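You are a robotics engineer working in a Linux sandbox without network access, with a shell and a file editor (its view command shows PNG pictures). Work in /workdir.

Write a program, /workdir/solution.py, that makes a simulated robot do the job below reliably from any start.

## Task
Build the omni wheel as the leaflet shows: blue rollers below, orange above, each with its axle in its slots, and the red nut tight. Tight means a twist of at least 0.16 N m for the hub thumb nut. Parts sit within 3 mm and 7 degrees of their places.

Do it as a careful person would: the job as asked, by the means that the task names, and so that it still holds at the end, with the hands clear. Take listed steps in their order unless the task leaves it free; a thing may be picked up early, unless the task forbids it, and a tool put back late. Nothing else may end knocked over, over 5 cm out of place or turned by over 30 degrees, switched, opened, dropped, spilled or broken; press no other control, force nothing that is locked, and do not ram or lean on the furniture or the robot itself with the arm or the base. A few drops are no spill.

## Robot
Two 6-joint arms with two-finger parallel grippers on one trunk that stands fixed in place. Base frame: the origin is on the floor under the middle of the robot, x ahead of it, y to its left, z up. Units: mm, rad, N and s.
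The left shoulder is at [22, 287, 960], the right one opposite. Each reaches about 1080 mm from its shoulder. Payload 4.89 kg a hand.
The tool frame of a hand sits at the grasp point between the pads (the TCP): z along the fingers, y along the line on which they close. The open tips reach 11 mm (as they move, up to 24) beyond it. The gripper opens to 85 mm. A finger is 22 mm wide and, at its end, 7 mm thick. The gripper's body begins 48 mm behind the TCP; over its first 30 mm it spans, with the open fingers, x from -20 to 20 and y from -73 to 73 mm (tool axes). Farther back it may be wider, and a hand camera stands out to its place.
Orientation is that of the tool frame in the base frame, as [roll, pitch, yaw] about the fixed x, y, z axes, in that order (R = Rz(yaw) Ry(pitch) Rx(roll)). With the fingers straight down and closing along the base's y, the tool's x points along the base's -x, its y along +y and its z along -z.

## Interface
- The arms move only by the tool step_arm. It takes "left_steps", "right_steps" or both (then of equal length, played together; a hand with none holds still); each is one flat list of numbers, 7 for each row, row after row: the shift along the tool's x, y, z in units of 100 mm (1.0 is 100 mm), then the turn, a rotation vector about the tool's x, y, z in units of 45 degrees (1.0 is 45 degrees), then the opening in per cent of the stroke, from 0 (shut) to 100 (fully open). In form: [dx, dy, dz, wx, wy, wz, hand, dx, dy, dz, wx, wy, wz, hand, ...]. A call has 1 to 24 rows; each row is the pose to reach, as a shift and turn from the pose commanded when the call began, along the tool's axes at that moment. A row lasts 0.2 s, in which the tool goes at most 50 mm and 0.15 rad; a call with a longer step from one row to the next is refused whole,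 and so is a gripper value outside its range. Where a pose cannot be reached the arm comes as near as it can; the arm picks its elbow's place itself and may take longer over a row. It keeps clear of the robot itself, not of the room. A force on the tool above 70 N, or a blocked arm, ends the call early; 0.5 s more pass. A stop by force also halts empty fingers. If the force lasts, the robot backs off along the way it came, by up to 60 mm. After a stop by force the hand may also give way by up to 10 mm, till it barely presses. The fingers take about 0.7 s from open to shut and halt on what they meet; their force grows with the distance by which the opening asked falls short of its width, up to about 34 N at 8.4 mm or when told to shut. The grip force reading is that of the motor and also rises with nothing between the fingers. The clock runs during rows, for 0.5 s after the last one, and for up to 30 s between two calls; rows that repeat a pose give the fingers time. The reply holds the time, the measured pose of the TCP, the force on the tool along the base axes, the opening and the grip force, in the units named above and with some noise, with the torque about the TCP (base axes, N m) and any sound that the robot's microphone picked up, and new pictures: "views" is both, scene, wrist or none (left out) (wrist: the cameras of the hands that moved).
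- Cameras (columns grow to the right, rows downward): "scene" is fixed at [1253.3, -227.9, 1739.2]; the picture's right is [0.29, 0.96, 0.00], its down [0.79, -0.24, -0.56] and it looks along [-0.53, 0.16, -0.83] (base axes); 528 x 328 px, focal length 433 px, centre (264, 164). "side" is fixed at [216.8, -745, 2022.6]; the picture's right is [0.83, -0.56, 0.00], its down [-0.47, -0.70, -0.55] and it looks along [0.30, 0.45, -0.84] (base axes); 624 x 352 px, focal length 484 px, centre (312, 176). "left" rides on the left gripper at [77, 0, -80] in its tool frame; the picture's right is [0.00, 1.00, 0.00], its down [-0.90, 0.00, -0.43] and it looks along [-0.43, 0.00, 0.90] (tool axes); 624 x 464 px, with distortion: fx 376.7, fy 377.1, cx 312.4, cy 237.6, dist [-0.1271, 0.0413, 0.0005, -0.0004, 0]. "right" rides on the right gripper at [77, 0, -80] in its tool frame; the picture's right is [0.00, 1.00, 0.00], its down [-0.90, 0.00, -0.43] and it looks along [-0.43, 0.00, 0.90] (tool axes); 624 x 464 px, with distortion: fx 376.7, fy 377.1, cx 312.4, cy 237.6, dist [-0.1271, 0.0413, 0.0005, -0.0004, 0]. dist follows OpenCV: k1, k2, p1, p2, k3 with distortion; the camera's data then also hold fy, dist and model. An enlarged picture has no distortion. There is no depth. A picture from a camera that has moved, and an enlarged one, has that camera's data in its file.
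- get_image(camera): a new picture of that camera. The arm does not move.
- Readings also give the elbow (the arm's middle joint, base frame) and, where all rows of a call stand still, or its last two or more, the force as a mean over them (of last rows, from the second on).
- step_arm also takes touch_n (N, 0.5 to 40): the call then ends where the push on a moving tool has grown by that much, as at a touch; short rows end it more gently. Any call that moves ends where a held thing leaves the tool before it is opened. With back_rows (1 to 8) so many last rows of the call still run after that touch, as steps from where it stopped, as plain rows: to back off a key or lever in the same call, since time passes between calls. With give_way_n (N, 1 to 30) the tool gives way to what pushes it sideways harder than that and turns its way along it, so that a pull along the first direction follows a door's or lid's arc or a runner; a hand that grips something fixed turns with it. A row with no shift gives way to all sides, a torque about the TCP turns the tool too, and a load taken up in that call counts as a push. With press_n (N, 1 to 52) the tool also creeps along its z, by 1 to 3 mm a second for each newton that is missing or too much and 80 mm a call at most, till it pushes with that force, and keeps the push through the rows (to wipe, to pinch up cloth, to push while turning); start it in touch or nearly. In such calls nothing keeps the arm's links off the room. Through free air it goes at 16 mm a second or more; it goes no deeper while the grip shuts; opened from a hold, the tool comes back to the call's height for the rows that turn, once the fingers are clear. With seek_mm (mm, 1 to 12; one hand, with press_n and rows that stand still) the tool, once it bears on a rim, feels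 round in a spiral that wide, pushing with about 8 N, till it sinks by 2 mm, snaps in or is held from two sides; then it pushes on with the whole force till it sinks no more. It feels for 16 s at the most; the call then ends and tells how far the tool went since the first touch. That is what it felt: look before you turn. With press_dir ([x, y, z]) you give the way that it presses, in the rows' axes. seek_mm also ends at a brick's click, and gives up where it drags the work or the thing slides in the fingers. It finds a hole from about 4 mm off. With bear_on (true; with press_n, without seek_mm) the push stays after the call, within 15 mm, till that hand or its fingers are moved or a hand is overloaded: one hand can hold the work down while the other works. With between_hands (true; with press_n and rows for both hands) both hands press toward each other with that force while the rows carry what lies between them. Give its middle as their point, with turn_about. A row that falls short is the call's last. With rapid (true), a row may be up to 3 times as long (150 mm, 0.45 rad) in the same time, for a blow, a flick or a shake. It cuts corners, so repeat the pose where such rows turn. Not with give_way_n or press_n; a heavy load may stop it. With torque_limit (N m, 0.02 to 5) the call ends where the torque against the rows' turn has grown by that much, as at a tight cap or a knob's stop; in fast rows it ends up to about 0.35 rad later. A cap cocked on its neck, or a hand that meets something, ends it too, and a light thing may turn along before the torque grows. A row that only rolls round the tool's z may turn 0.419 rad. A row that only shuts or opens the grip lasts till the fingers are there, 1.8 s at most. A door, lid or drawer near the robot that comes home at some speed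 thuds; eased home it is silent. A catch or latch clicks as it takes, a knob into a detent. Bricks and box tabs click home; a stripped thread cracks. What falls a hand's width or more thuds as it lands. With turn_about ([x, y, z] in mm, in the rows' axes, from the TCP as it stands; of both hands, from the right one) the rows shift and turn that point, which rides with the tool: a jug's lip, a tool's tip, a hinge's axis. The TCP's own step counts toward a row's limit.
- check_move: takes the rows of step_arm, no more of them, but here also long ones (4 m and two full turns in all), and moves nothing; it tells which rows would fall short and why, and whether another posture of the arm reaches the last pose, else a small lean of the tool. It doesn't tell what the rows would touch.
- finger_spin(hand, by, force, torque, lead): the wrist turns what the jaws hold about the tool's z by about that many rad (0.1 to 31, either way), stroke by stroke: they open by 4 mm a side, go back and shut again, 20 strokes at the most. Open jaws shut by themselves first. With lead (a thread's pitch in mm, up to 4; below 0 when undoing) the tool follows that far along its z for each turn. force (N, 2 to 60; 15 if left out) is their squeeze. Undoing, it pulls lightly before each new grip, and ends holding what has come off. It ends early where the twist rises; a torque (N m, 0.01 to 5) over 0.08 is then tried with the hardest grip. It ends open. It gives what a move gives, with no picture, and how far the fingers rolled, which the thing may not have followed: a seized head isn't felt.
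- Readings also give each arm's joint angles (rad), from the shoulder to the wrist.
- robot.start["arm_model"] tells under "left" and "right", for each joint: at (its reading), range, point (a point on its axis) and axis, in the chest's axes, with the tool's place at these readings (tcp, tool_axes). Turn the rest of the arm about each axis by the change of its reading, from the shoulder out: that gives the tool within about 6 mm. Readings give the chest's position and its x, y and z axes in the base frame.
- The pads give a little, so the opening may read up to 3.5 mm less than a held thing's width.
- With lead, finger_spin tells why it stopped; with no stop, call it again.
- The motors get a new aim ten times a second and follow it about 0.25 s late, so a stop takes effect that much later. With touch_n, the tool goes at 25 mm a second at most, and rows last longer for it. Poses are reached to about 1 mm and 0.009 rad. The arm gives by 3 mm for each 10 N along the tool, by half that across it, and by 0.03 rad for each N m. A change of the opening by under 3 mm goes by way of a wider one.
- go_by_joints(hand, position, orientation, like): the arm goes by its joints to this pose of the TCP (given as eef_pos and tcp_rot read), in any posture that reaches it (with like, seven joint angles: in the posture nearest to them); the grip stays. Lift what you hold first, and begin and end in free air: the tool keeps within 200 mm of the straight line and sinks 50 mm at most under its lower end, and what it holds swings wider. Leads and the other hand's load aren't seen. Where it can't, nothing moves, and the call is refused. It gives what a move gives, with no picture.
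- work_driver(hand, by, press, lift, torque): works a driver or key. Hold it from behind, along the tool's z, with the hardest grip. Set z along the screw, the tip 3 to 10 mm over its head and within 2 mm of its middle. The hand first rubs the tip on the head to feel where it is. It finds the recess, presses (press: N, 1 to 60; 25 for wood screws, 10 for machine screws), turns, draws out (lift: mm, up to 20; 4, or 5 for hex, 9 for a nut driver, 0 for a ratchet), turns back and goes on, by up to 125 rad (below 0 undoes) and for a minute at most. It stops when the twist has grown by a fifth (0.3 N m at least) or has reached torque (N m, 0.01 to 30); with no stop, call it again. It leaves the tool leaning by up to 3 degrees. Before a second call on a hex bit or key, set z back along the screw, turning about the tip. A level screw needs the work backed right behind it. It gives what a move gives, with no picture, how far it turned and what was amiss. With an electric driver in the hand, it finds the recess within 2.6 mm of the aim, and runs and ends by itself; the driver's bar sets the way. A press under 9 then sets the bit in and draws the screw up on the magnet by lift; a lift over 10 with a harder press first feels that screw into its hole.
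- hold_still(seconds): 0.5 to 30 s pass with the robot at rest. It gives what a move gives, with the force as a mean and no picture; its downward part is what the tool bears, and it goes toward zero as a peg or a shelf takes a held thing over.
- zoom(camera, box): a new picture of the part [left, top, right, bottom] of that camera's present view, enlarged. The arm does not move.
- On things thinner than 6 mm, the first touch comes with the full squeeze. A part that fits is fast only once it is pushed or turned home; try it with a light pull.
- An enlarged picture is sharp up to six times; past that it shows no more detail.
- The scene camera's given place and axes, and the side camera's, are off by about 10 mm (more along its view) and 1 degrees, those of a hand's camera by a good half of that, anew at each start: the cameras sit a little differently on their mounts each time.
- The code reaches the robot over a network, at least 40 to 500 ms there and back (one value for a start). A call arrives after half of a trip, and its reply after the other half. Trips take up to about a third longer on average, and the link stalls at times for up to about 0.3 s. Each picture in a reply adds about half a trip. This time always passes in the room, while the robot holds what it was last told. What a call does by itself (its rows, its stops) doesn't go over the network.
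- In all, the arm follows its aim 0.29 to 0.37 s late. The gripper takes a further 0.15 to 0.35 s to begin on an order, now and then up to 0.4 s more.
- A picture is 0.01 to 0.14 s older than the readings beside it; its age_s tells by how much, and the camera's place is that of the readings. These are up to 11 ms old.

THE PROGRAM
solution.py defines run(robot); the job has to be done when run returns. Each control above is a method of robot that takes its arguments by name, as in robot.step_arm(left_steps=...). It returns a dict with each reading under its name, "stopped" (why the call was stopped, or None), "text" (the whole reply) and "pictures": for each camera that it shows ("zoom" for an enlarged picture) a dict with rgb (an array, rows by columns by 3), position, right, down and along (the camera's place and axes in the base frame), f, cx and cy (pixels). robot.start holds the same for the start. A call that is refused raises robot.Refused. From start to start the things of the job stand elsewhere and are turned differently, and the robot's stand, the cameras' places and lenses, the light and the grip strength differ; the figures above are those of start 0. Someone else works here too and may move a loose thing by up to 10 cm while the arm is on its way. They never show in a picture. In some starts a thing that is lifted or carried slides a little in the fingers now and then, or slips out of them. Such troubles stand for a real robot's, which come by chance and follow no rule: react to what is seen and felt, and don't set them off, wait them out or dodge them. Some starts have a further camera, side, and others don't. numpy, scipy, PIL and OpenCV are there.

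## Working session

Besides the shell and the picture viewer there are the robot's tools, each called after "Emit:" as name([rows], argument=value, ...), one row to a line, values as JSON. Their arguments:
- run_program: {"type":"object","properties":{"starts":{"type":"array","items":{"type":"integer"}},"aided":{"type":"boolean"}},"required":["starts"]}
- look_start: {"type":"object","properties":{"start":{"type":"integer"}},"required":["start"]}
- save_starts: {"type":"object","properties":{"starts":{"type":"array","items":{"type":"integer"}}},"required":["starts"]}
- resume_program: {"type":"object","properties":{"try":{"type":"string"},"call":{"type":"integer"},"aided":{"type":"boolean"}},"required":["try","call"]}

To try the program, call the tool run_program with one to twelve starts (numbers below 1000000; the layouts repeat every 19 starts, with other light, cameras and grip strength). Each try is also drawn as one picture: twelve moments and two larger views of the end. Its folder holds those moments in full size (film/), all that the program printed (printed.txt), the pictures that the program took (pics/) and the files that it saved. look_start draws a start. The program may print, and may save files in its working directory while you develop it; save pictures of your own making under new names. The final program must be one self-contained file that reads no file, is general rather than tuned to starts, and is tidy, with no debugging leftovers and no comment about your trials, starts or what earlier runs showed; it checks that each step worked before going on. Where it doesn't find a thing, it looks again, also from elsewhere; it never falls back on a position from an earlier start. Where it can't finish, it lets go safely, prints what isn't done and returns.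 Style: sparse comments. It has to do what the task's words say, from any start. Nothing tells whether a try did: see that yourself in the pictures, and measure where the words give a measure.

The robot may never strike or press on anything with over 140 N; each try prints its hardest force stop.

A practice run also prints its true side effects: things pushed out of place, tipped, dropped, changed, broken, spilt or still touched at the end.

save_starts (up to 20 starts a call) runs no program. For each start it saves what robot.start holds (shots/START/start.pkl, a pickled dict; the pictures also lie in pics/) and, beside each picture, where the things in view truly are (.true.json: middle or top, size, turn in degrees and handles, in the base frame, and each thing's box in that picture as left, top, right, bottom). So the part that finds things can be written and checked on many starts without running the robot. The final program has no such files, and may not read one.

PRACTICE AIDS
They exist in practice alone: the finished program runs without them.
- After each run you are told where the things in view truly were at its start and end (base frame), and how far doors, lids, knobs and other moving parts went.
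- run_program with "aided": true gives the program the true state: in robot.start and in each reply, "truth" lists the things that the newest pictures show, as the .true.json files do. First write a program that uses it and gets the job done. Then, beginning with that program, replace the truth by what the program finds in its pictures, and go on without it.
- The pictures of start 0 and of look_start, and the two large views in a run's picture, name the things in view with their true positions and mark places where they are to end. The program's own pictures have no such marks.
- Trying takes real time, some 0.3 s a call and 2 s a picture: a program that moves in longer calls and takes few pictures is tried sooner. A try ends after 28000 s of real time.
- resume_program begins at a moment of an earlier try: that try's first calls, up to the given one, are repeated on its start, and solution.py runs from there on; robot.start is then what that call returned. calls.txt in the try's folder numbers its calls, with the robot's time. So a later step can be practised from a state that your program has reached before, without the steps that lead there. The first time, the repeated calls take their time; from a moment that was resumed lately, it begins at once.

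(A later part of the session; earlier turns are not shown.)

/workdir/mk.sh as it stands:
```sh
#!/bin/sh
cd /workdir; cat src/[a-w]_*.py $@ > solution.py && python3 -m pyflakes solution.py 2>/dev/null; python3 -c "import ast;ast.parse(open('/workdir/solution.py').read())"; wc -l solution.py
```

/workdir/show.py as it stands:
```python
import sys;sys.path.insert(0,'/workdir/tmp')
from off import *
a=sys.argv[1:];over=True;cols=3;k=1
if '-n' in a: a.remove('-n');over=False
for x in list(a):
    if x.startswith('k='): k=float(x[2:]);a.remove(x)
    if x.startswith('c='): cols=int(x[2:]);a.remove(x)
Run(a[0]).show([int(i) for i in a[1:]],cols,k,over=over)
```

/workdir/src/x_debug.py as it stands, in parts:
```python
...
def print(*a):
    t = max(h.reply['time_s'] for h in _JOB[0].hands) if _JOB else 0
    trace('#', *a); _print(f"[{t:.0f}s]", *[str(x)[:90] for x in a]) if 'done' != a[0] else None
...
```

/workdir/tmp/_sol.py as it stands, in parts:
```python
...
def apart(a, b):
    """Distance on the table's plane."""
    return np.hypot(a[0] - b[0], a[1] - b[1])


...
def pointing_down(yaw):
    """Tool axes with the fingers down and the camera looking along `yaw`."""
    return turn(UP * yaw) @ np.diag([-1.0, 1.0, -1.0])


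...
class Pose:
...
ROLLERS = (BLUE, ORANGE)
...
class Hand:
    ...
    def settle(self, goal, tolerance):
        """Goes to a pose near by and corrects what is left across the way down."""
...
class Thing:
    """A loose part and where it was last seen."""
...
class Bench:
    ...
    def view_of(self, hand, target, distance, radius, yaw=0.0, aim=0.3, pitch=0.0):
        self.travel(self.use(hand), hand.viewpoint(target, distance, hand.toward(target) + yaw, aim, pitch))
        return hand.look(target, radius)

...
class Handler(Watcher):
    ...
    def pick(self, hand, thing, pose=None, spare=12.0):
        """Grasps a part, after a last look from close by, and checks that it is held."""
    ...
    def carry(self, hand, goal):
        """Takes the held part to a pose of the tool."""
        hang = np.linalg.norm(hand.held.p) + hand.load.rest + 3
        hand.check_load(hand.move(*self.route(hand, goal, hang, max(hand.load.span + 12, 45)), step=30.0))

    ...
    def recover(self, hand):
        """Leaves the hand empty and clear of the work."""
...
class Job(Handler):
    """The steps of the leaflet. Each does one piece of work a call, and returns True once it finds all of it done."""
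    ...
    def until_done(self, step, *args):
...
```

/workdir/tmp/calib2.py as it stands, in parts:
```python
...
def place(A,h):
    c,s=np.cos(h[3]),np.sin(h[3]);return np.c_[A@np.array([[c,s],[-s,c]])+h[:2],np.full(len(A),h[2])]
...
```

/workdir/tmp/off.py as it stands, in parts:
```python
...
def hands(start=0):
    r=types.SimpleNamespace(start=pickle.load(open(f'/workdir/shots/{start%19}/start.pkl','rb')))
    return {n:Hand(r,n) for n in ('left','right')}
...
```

```bash
cd /workdir && cat > tmp/x_drop.py <<'EOF'


def run(robot):
    job = Job(robot)
    job.until_done(job.survey)
    hand = job.hands[0]
    def truth(name):
        L = []
        for cam in ("left",):
            L += [t for t in robot.get_image(camera=cam).get("truth", []) if name in t["name"]]
        return L
    board = [t for t in robot.start["truth"] if "spoke board" in t["name"]][0]["centre"]
    edge = board[1] + 130
    rollers = [t for t in job.things if t.part in ROLLERS and t.place[1] > 100]
    thing = min(rollers, key=lambda t: apart(t.place, [board[0] - 60, edge + 60]))
    others = [t.place for t in job.things if t is not thing and t.part in ROLLERS]
    x = max(np.arange(board[0] - 85, board[0] + 10, 5), key=lambda x: min([abs(p[0] - x) for p in others if p[1] > edge - 50] + [80]))
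    print("lane", x, edge, [p[:2].round() for p in others if p[1] > edge - 50])
    part = thing.part
    cases = [("flat", 36, 150, 0), ("flat", 36, 60, 0), ("flat", 83, 150, 0), ("along", 36, 150, 0), ("along", 83, 150, 0), ("along", 36, 60, 0),
             ("edge", 36, 0, 2), ("edge", 36, 0, 5), ("edge", 36, 0, 8), ("edge", 83, 0, 2), ("edge", 83, 0, 5), ("edge", 83, 0, 8)]
    for kind, h, v, off in cases:
        try:
            job.pick(hand, thing)
            R = pointing_down(0 if kind != "along" else -np.pi / 2)
            y = edge + off if kind == "edge" else edge + 25
            goal = Pose(np.array([x, y, job.table + h + 11]) - R @ hand.held.p, R)
            job.carry(hand, goal)
            hand.settle(goal, 0.7)
            start = (hand.pose @ hand.held).p
            d = R.T @ np.array([0, 1.0, 0])
            steps = []
            for i in range(1, 7):
                steps += [*map(float, d * v * 0.2 * i / 100), 0, 0, 0, 0 if i < 2 else 60]
            hand.reply = robot.step_arm(left_steps=steps)
            heard = hand.reply.get("heard")
            hand.load, hand.opening = None, 52
            job.view_of(hand, np.array([x, edge + 150, job.table]), 420, 400)
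            L = [np.array(t["centre"]) for t in truth(part.name)]
            L = [p for p in L if all(apart(p, o) > 14 for o in others)]
            print(kind, h, v, off, [(p - start)[:2].round() for p in L], heard or "")
            if L:
                thing = Thing(part, L[0])
            else:
                rollers.remove(thing) if thing in rollers else None
                thing = min([t for t in job.things if t.part in ROLLERS], key=lambda t: apart(t.place, [x, edge]))
                part = thing.part
                others = [t.place for t in job.things if t is not thing and t.part in ROLLERS]
        except Trouble as t:
            print("trouble", t)
            job.recover(hand)
            thing = min([t for t in job.things if t.part in ROLLERS], key=lambda t: apart(t.place, [x, edge]))
            part = thing.part
            others = [t.place for t in job.things if t is not thing and t.part in ROLLERS]
EOF
./mk.sh src/x_debug.py tmp/x_drop.py
```

```text
1588 solution.py
```

Emit:
run_program(starts=[6,7,9], aided=true)

```text
start 6: the program ran to its end; ended at 285 s after 191 calls; force stops 0; side effects: none; picture: runs/013_start6/film.png
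truly, at the start (base frame, mm): hub plate middle [855.0, -17.0, 776.0], turned 81.0 degrees; black spoke plate middle [871.0, 361.0, 764.0], turned -82.0 degrees; cover plate middle [849.0, -226.0, 758.0], turned -97.0 degrees; blue roller middle [623.0, 301.0, 751.0], turned 83.0 degrees; blue roller middle [720.0, 14.0, 751.0], turned -113.0 degrees; blue roller middle [706.0, -73.0, 751.0], turned -135.0 degrees; blue roller middle [717.0, -250.0, 759.0], turned -54.0 degrees; blue roller middle [650.0, 395.0, 751.0], turned 100.0 degrees; orange roller middle [855.0, 90.0, 751.0], turned 100.0 degrees; orange roller middle [792.0, 119.0, 751.0], turned 68.0 degrees; orange roller middle [641.0, -231.0, 751.0], turned -145.0 degrees; orange roller middle [655.0, -351.0, 751.0], turned 34.0 degrees; orange roller middle [734.0, -436.0, 751.0], turned 104.0 degrees; hub thumb nut middle [649.0, -139.0, 748.0], turned -143.0 degrees; omni spoke board middle [808.0, 272.0, 746.0], turned -91.0 degrees; omni cover board middle [808.0, -266.0, 746.0], turned -88.0 degrees
truly, at the end (base frame, mm): hub plate middle [855.0, -17.0, 776.0], turned 81.0 degrees; black spoke plate middle [871.0, 361.0, 764.0], turned -82.0 degrees; cover plate middle [849.0, -226.0, 758.0], turned -97.0 degrees; blue roller middle [623.0, 301.0, 751.0], turned 83.0 degrees; blue roller middle [720.0, 14.0, 751.0], turned -113.0 degrees; blue roller middle [706.0, -73.0, 751.0], turned -135.0 degrees; blue roller middle [717.0, -250.0, 759.0], turned -54.0 degrees; blue roller middle [731.0, 569.0, 750.0], turned -92.0 degrees; orange roller middle [855.0, 90.0, 751.0], turned 100.0 degrees; orange roller middle [792.0, 119.0, 751.0], turned 68.0 degrees; orange roller middle [641.0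, -231.0, 751.0], turned -145.0 degrees; orange roller middle [655.0, -351.0, 751.0], turned 34.0 degrees; orange roller middle [734.0, -436.0, 751.0], turned 104.0 degrees; hub thumb nut middle [649.0, -139.0, 748.0], turned -143.0 degrees; green lead middle [714.0, 661.0, 743.0]; green plug middle [802.0, 616.0, 746.0], turned -90.0 degrees
[48s] lane 723.0 402.0 []
[72s] flat 36 150 0 [array([ 1., 61.])] 
[88s] flat 36 60 0 [array([-1., -0.])] 
[107s] flat 83 150 0 [array([-57., 102.])] 
[126s] along 36 150 0 [array([ -9., 114.])] 
[149s] along 83 150 0 [array([ 14., 176.])] thud
[169s] along 36 60 0 [array([45., 29.])] 
[191s] edge 36 0 2 [array([ 3., 34.])] 
[208s] edge 36 0 5 [array([-69.,  80.])] 
[226s] edge 36 0 8 [array([-18.,  61.])] 
[247s] edge 83 0 2 [array([-44.,  62.])] 
[264s] edge 83 0 5 [array([22., 54.])] 
[284s] edge 83 0 8 [array([  8., 159.])]

start 7: the program ran to its end; ended at 362 s after 190 calls; force stops 0; side effects: none; picture: runs/013_start7/film.png
truly, at the start (base frame, mm): hub plate middle [922.0, -90.0, 776.0], turned -7.0 degrees; black spoke plate middle [917.0, 141.0, 764.0], turned 108.0 degrees; cover plate middle [933.0, -380.0, 758.0], turned 88.0 degrees; blue roller middle [824.0, 269.0, 759.0], turned -118.0 degrees; blue roller middle [842.0, 0.0, 750.0], turned -95.0 degrees; blue roller middle [876.0, -523.0, 750.0], turned -89.0 degrees; blue roller middle [700.0, -165.0, 751.0], turned 1.0 degrees; blue roller middle [728.0, 369.0, 751.0], turned 168.0 degrees; orange roller middle [680.0, 206.0, 751.0], turned 64.0 degrees; orange roller middle [749.0, 253.0, 758.0], turned 23.0 degrees; orange roller middle [765.0, -183.0, 751.0], turned -130.0 degrees; orange roller middle [792.0, -45.0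, 751.0], turned 168.0 degrees; orange roller middle [912.0, -201.0, 751.0], turned -58.0 degrees; hub thumb nut middle [780.0, -527.0, 748.0], turned 106.0 degrees; omni cover board middle [848.0, -360.0, 746.0], turned -90.0 degrees; omni spoke board middle [848.0, 160.0, 746.0], turned -90.0 degrees
truly, at the end (base frame, mm): hub plate middle [922.0, -90.0, 776.0], turned -7.0 degrees; black spoke plate middle [917.0, 141.0, 764.0], turned 108.0 degrees; cover plate middle [933.0, -380.0, 758.0], turned 88.0 degrees; blue roller middle [824.0, 269.0, 759.0], turned -117.0 degrees; blue roller middle [842.0, 0.0, 750.0], turned -95.0 degrees; blue roller middle [876.0, -523.0, 750.0], turned -89.0 degrees; blue roller middle [700.0, -165.0, 751.0], turned 1.0 degrees; blue roller middle [777.0, 342.0, 751.0], turned -83.0 degrees; orange roller middle [680.0, 206.0, 751.0], turned 64.0 degrees; orange roller middle [749.0, 253.0, 758.0], turned 23.0 degrees; orange roller middle [765.0, -183.0, 751.0], turned -130.0 degrees; orange roller middle [792.0, -45.0, 751.0], turned 168.0 degrees; orange roller middle [912.0, -201.0, 751.0], turned -58.0 degrees; hub thumb nut middle [780.0, -527.0, 748.0], turned 106.0 degrees; green lead middle [764.0, 561.0, 743.0]; green plug middle [852.0, 516.0, 746.0], turned -90.0 degrees
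[58s] lane 788.0 290.0 [array([965., 863.]), array([826., 269.]), array([753., 252.]), array([844., 779.])]
[90s] flat 36 150 0 [array([33., 84.])] 
[114s] flat 36 60 0 [array([64., 45.])] 
[137s] flat 83 150 0 [array([-56.,  64.])] 
[162s] along 36 150 0 [array([-7., 33.])] 
[179s] trouble trouble with the blue roller: stopped in row 8 (left hand): the held thing left the tool; 
[207s] along 36 60 0 [array([-14.,  23.])] 
[235s] edge 36 0 2 [array([-13.,  51.])] 
[261s] edge 36 0 5 [array([ 2., 75.])] 
[284s] edge 36 0 8 [array([-11.,  48.])] 
[307s] edge 83 0 2 [array([-44., 115.])] 
[334s] edge 83 0 5 [array([67., 60.])] 
[361s] edge 83 0 8 [array([-11.,  45.])]

start 9: the program ran to its end; ended at 277 s after 189 calls; force stops 0; side effects: none; picture: runs/013_start9/film.png
truly, at the start (base frame, mm): hub plate middle [909.0, -86.0, 776.0], turned -80.0 degrees; black spoke plate middle [854.0, 197.0, 764.0], turned 90.0 degrees; cover plate middle [912.0, -284.0, 758.0], turned -99.0 degrees; blue roller middle [727.0, 49.0, 751.0], turned -25.0 degrees; blue roller middle [683.0, 181.0, 751.0], turned -145.0 degrees; blue roller middle [820.0, -413.0, 759.0], turned -132.0 degrees; blue roller middle [701.0, -301.0, 751.0], turned -163.0 degrees; blue roller middle [934.0, 400.0, 751.0], turned -148.0 degrees; orange roller middle [929.0, 297.0, 759.0], turned -80.0 degrees; orange roller middle [888.0, 32.0, 751.0], turned 180.0 degrees; orange roller middle [751.0, -46.0, 751.0], turned -12.0 degrees; orange roller middle [740.0, -139.0, 751.0], turned -31.0 degrees; orange roller middle [706.0, -507.0, 751.0], turned 158.0 degrees; hub thumb nut middle [924.0, -429.0, 756.0], turned -18.0 degrees; omni cover board middle [870.0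, -322.0, 746.0], turned -90.0 degrees; omni spoke board middle [848.0, 210.0, 746.0], turned -90.0 degrees
truly, at the end (base frame, mm): hub plate middle [909.0, -86.0, 776.0], turned -80.0 degrees; black spoke plate middle [854.0, 197.0, 764.0], turned 90.0 degrees; cover plate middle [912.0, -284.0, 758.0], turned -99.0 degrees; blue roller middle [727.0, 49.0, 751.0], turned -25.0 degrees; blue roller middle [683.0, 181.0, 751.0], turned -145.0 degrees; blue roller middle [820.0, -413.0, 759.0], turned -132.0 degrees; blue roller middle [701.0, -301.0, 751.0], turned -163.0 degrees; blue roller middle [667.0, 410.0, 750.0], turned -163.0 degrees; orange roller middle [929.0, 297.0, 759.0], turned -80.0 degrees; orange roller middle [888.0, 32.0, 751.0], turned 180.0 degrees; orange roller middle [751.0, -46.0, 751.0], turned -12.0 degrees; orange roller middle [740.0, -139.0, 751.0], turned -31.0 degrees; orange roller middle [706.0, -507.0, 751.0], turned 158.0 degrees; hub thumb nut middle [924.0, -429.0, 756.0], turned -18.0 degrees; green lead middle [764.0, 611.0, 743.0]; green plug middle [852.0, 566.0, 746.0], turned -90.0 degrees
[48s] lane 763.0 340.0 [array([933., 297.]), array([846., 823.])]
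[74s] flat 36 150 0 [array([-68.,  83.])] 
[91s] flat 36 60 0 [array([-67.,  45.])] 
[110s] flat 83 150 0 [array([-45.,  54.])] 
[129s] along 36 150 0 [array([-26., 135.])] 
[149s] along 83 150 0 [array([ -2., -15.])] thud
[171s] along 36 60 0 [array([-22.,  25.])] 
[190s] edge 36 0 2 [array([-2., 27.])] 
[206s] edge 36 0 5 [array([-10.,  53.])] 
[223s] edge 36 0 8 [array([ 3., 85.])] 
[239s] edge 83 0 2 [array([-91., 106.])] 
[257s] edge 83 0 5 [array([-42., 115.])] 
[277s] edge 83 0 8 [array([-96.,  62.])]
```

```bash
cd /workdir && for f in runs/012_start*/trace.txt; do awk -v f=$f '/\] down/ {n++; gsub(/\[|\]/," "); if ($7>2.5) {print f, $0; m++}} END {print f, n, m+0}' $f; done | cut -c1-170; grep -A14 "^\[240s" runs/012_start14/trace.txt | cut -c1-150; grep -h "mount" runs/012_start*/trace.txt | awk '{gsub(/\[|\]/," "); print $5,$6,$7}' | tr '\n' ';'
```

```text
runs/012_start1/trace.txt 15 0
runs/012_start11/trace.txt  338s c170 p48  down   0.38 -1.49 3.39    0.1 0.9 -1.1    0.34 -0.18 16.71   -1. -0.01 -0.  
runs/012_start11/trace.txt  407s c208 p57  down  1.52 0.67 5.08   -0.4 0.5 1.2   -0.23 0.42 18.65   -0.99 -0.02 0.11 
runs/012_start11/trace.txt  415s c213 p58  down  -0.34 1.09 3.43   -0.2 0. -1.2   -0.18 0.4 18.59   -0.99 -0.03 0.11 
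runs/012_start11/trace.txt 13 3
runs/012_start12/trace.txt 10 0
runs/012_start14/trace.txt  250s c144 p41  down   0.99 -0.55 4.34   0.9 0.2 0.4    1.07 0.08 23.13   -1. 0. 0.02 
runs/012_start14/trace.txt  258s c150 p42  down   0.58 -0.3 3.58    0.1 -0.2 -0.6    1.07 0.09 23.13   -1. 0. 0.01 
runs/012_start14/trace.txt 12 2
runs/012_start16/trace.txt  537s c326 p88  down  -1.05 0.37 3.91    0.4 -0.9 0.5    1.05 0.42 16.8    -1. 0.01 -0.07 
runs/012_start16/trace.txt 12 1
runs/012_start3/trace.txt  434s c220 p59  down   1.01 -0.19 4.36   -0.2 -1.2 0.7   -0.39 0.15 16.11   -1. -0.02 0.  
runs/012_start3/trace.txt 11 1
runs/012_start5/trace.txt  176s c93 p27  down  0.51 1.53 4.26   0.2 0.1 1.    -0.27 -0.19 17.71   0.99 0.11 0.02 
runs/012_start5/trace.txt 11 1
runs/012_start6/trace.txt  117s c70 p22  down  0.93 0.64 2.77   -0.8 -0.6 -0.7   -0.89 -0.12 18.17   -1. -0.02 -0.  
runs/012_start6/trace.txt 11 1
runs/012_start7/trace.txt  179s c86 p26  down  -1.09 3.17 4.4     1. -0.6 1.1   -1.61 -0.43 16.7     1. -0. -0.04 
runs/012_start7/trace.txt 11 1
runs/012_start9/trace.txt  395s c240 p62  down  -0.8 0.24 3.96    1.5 -0.3 0.3    0.34 -0.56 17.24   -1. -0.04 0.01 
runs/012_start9/trace.txt 11 1
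[240s c139 p40]   held [ 1.15 0. 22.55] [-1. -0. 0.03] 20.5 tool [ 0.1 0.03 -0.99]
[250s c144 p41] down [ 0.99 -0.55 4.34] [0.9 0.2 0.4] [ 1.07 0.08 23.13] [-1. 0. 0.02]
[258s c150 p42] down [ 0.58 -0.3 3.58] [ 0.1 -0.2 -0.6] [ 1.07 0.09 23.13] [-1. 0. 0.01]
[266s c156 p43] down [-0.21 -0.48 -0.06] [-0.6 0.5 1.6] [ 1.03 0.13 23.16] [-1. 0.01 0.01]
[275s c161 p44] pocket 1 [[ 0.94 -0.52 0.51] [ 1.7 -0.25 0.5 ]] 0.83
[275s c161 p44] pocket 2 [[ 0.22 -0.26 0.05] [ 0.17 -0.34 0.05]] 0.81
[275s c161 p44] pocket 0 [[ 0.76 -0.19 -0.44] [ 0.39 -0.29 -0.44]] 0.95
[275s c161 p44] pocket 3 [[-0.94 0.12 -0.14] [-0.48 -0.19 -0.15]] 0.75
[275s c161 p44] pocket 4 [[ 0.16 0.08 -0.51] [ 0.24 -0.19 -0.51]] 0.96
[275s c161 p44] pick left spoke plate [814. 236. 769.]
[287s c168 p46]   held [-0.05 0. 24.51] [ 0.01 -0. -1. ] 28.8 tool [-0.01 0. -1. ]
[302s c174 p47] mount [ 0.49 0.48 -0.72] [-0.47 -0.38 24.6 ] [ 0.01 -0. -1. ] False
[309s c179 p48] plate [ 1.05 0.04 23.08] -35.62 [-0. -0. 1.]
[309s c179 p48] # done layer blue roller spoke plate
[311s c181 p49] pick left orange roller [657. -43. 752.]
1.34 -0.9 -0.32;0.57 1.08 9.17;-0.43 0.28 -0.03;-0.31 -0.23 5.47;0.59 -2.63 0.57;right stopped in;right stopped in;1. 0.13 -0.09;0.5 -0.91 9.;-0.2 0.59 -0.5;-0.75 0.41 0.24;right stopped in;right stopped in;right stopped in;right stopped in;right stopped in;right stopped in;right stopped in;right stopped in;right stopped in;right stopped in;right stopped in;0.49 0.48 -0.72;-0.4 1.4 9.12;-2.6 -0.3 -0.68;-0. -0. 0.39;left stopped in;left stopped in;left stopped in;left stopped in;left stopped in;left stopped in;left stopped in;left stopped in;left stopped in;left stopped in;0.62 0.99 -0.63;0.85 0.25 0.06;0.14 0.25 6.43;-3.26 0.45 0.53;right stopped in;right stopped in;1.68 0.15 -0.92;0.27 0.85 -0.18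;-0.23 -0.43 0.7;right stopped in;right stopped in;right stopped in;right stopped in;right stopped in;right stopped in;right stopped in;right stopped in;right stopped in;right stopped in;right stopped in;0.17 -0.77 -0.38;1.43 0.44 8.47;0.33 -0.26 -0.53;-0.67 0.28 0.4;right stopped in;right stopped in;right stopped in;right stopped in;right stopped in;right stopped in;right stopped in;right stopped in;0.86 0.01 -0.51;0.48 0.04 0.13;-0.64 0.43 0.69;right stopped in;right stopped in;right stopped in;right stopped in;right stopped in;right stopped in;right stopped in;right stopped in;right stopped in;right stopped in;right stopped in;1.27 0.3 -0.74;0.11 -0.07 6.52;0.41 2.43 -0.08;0.13 0.31 4.09;-3.37 -0.19 -0.01;right stopped in;0.66 0.55 -0.88;0.17 -0.84 0.36;0.57 0.7 6.88;-1.43 -1.3 0.88;right stopped in;right stopped in;
```

```bash
cd /workdir && python3 show.py 012_start14 30 37 40 41 42 43 c=3 k=0.7 && cp tmp/m1.png tmp/m2.png && python3 show.py 012_start11 37 38 39 40 41 42 c=3 k=0.7
```

```text
(no output)
```

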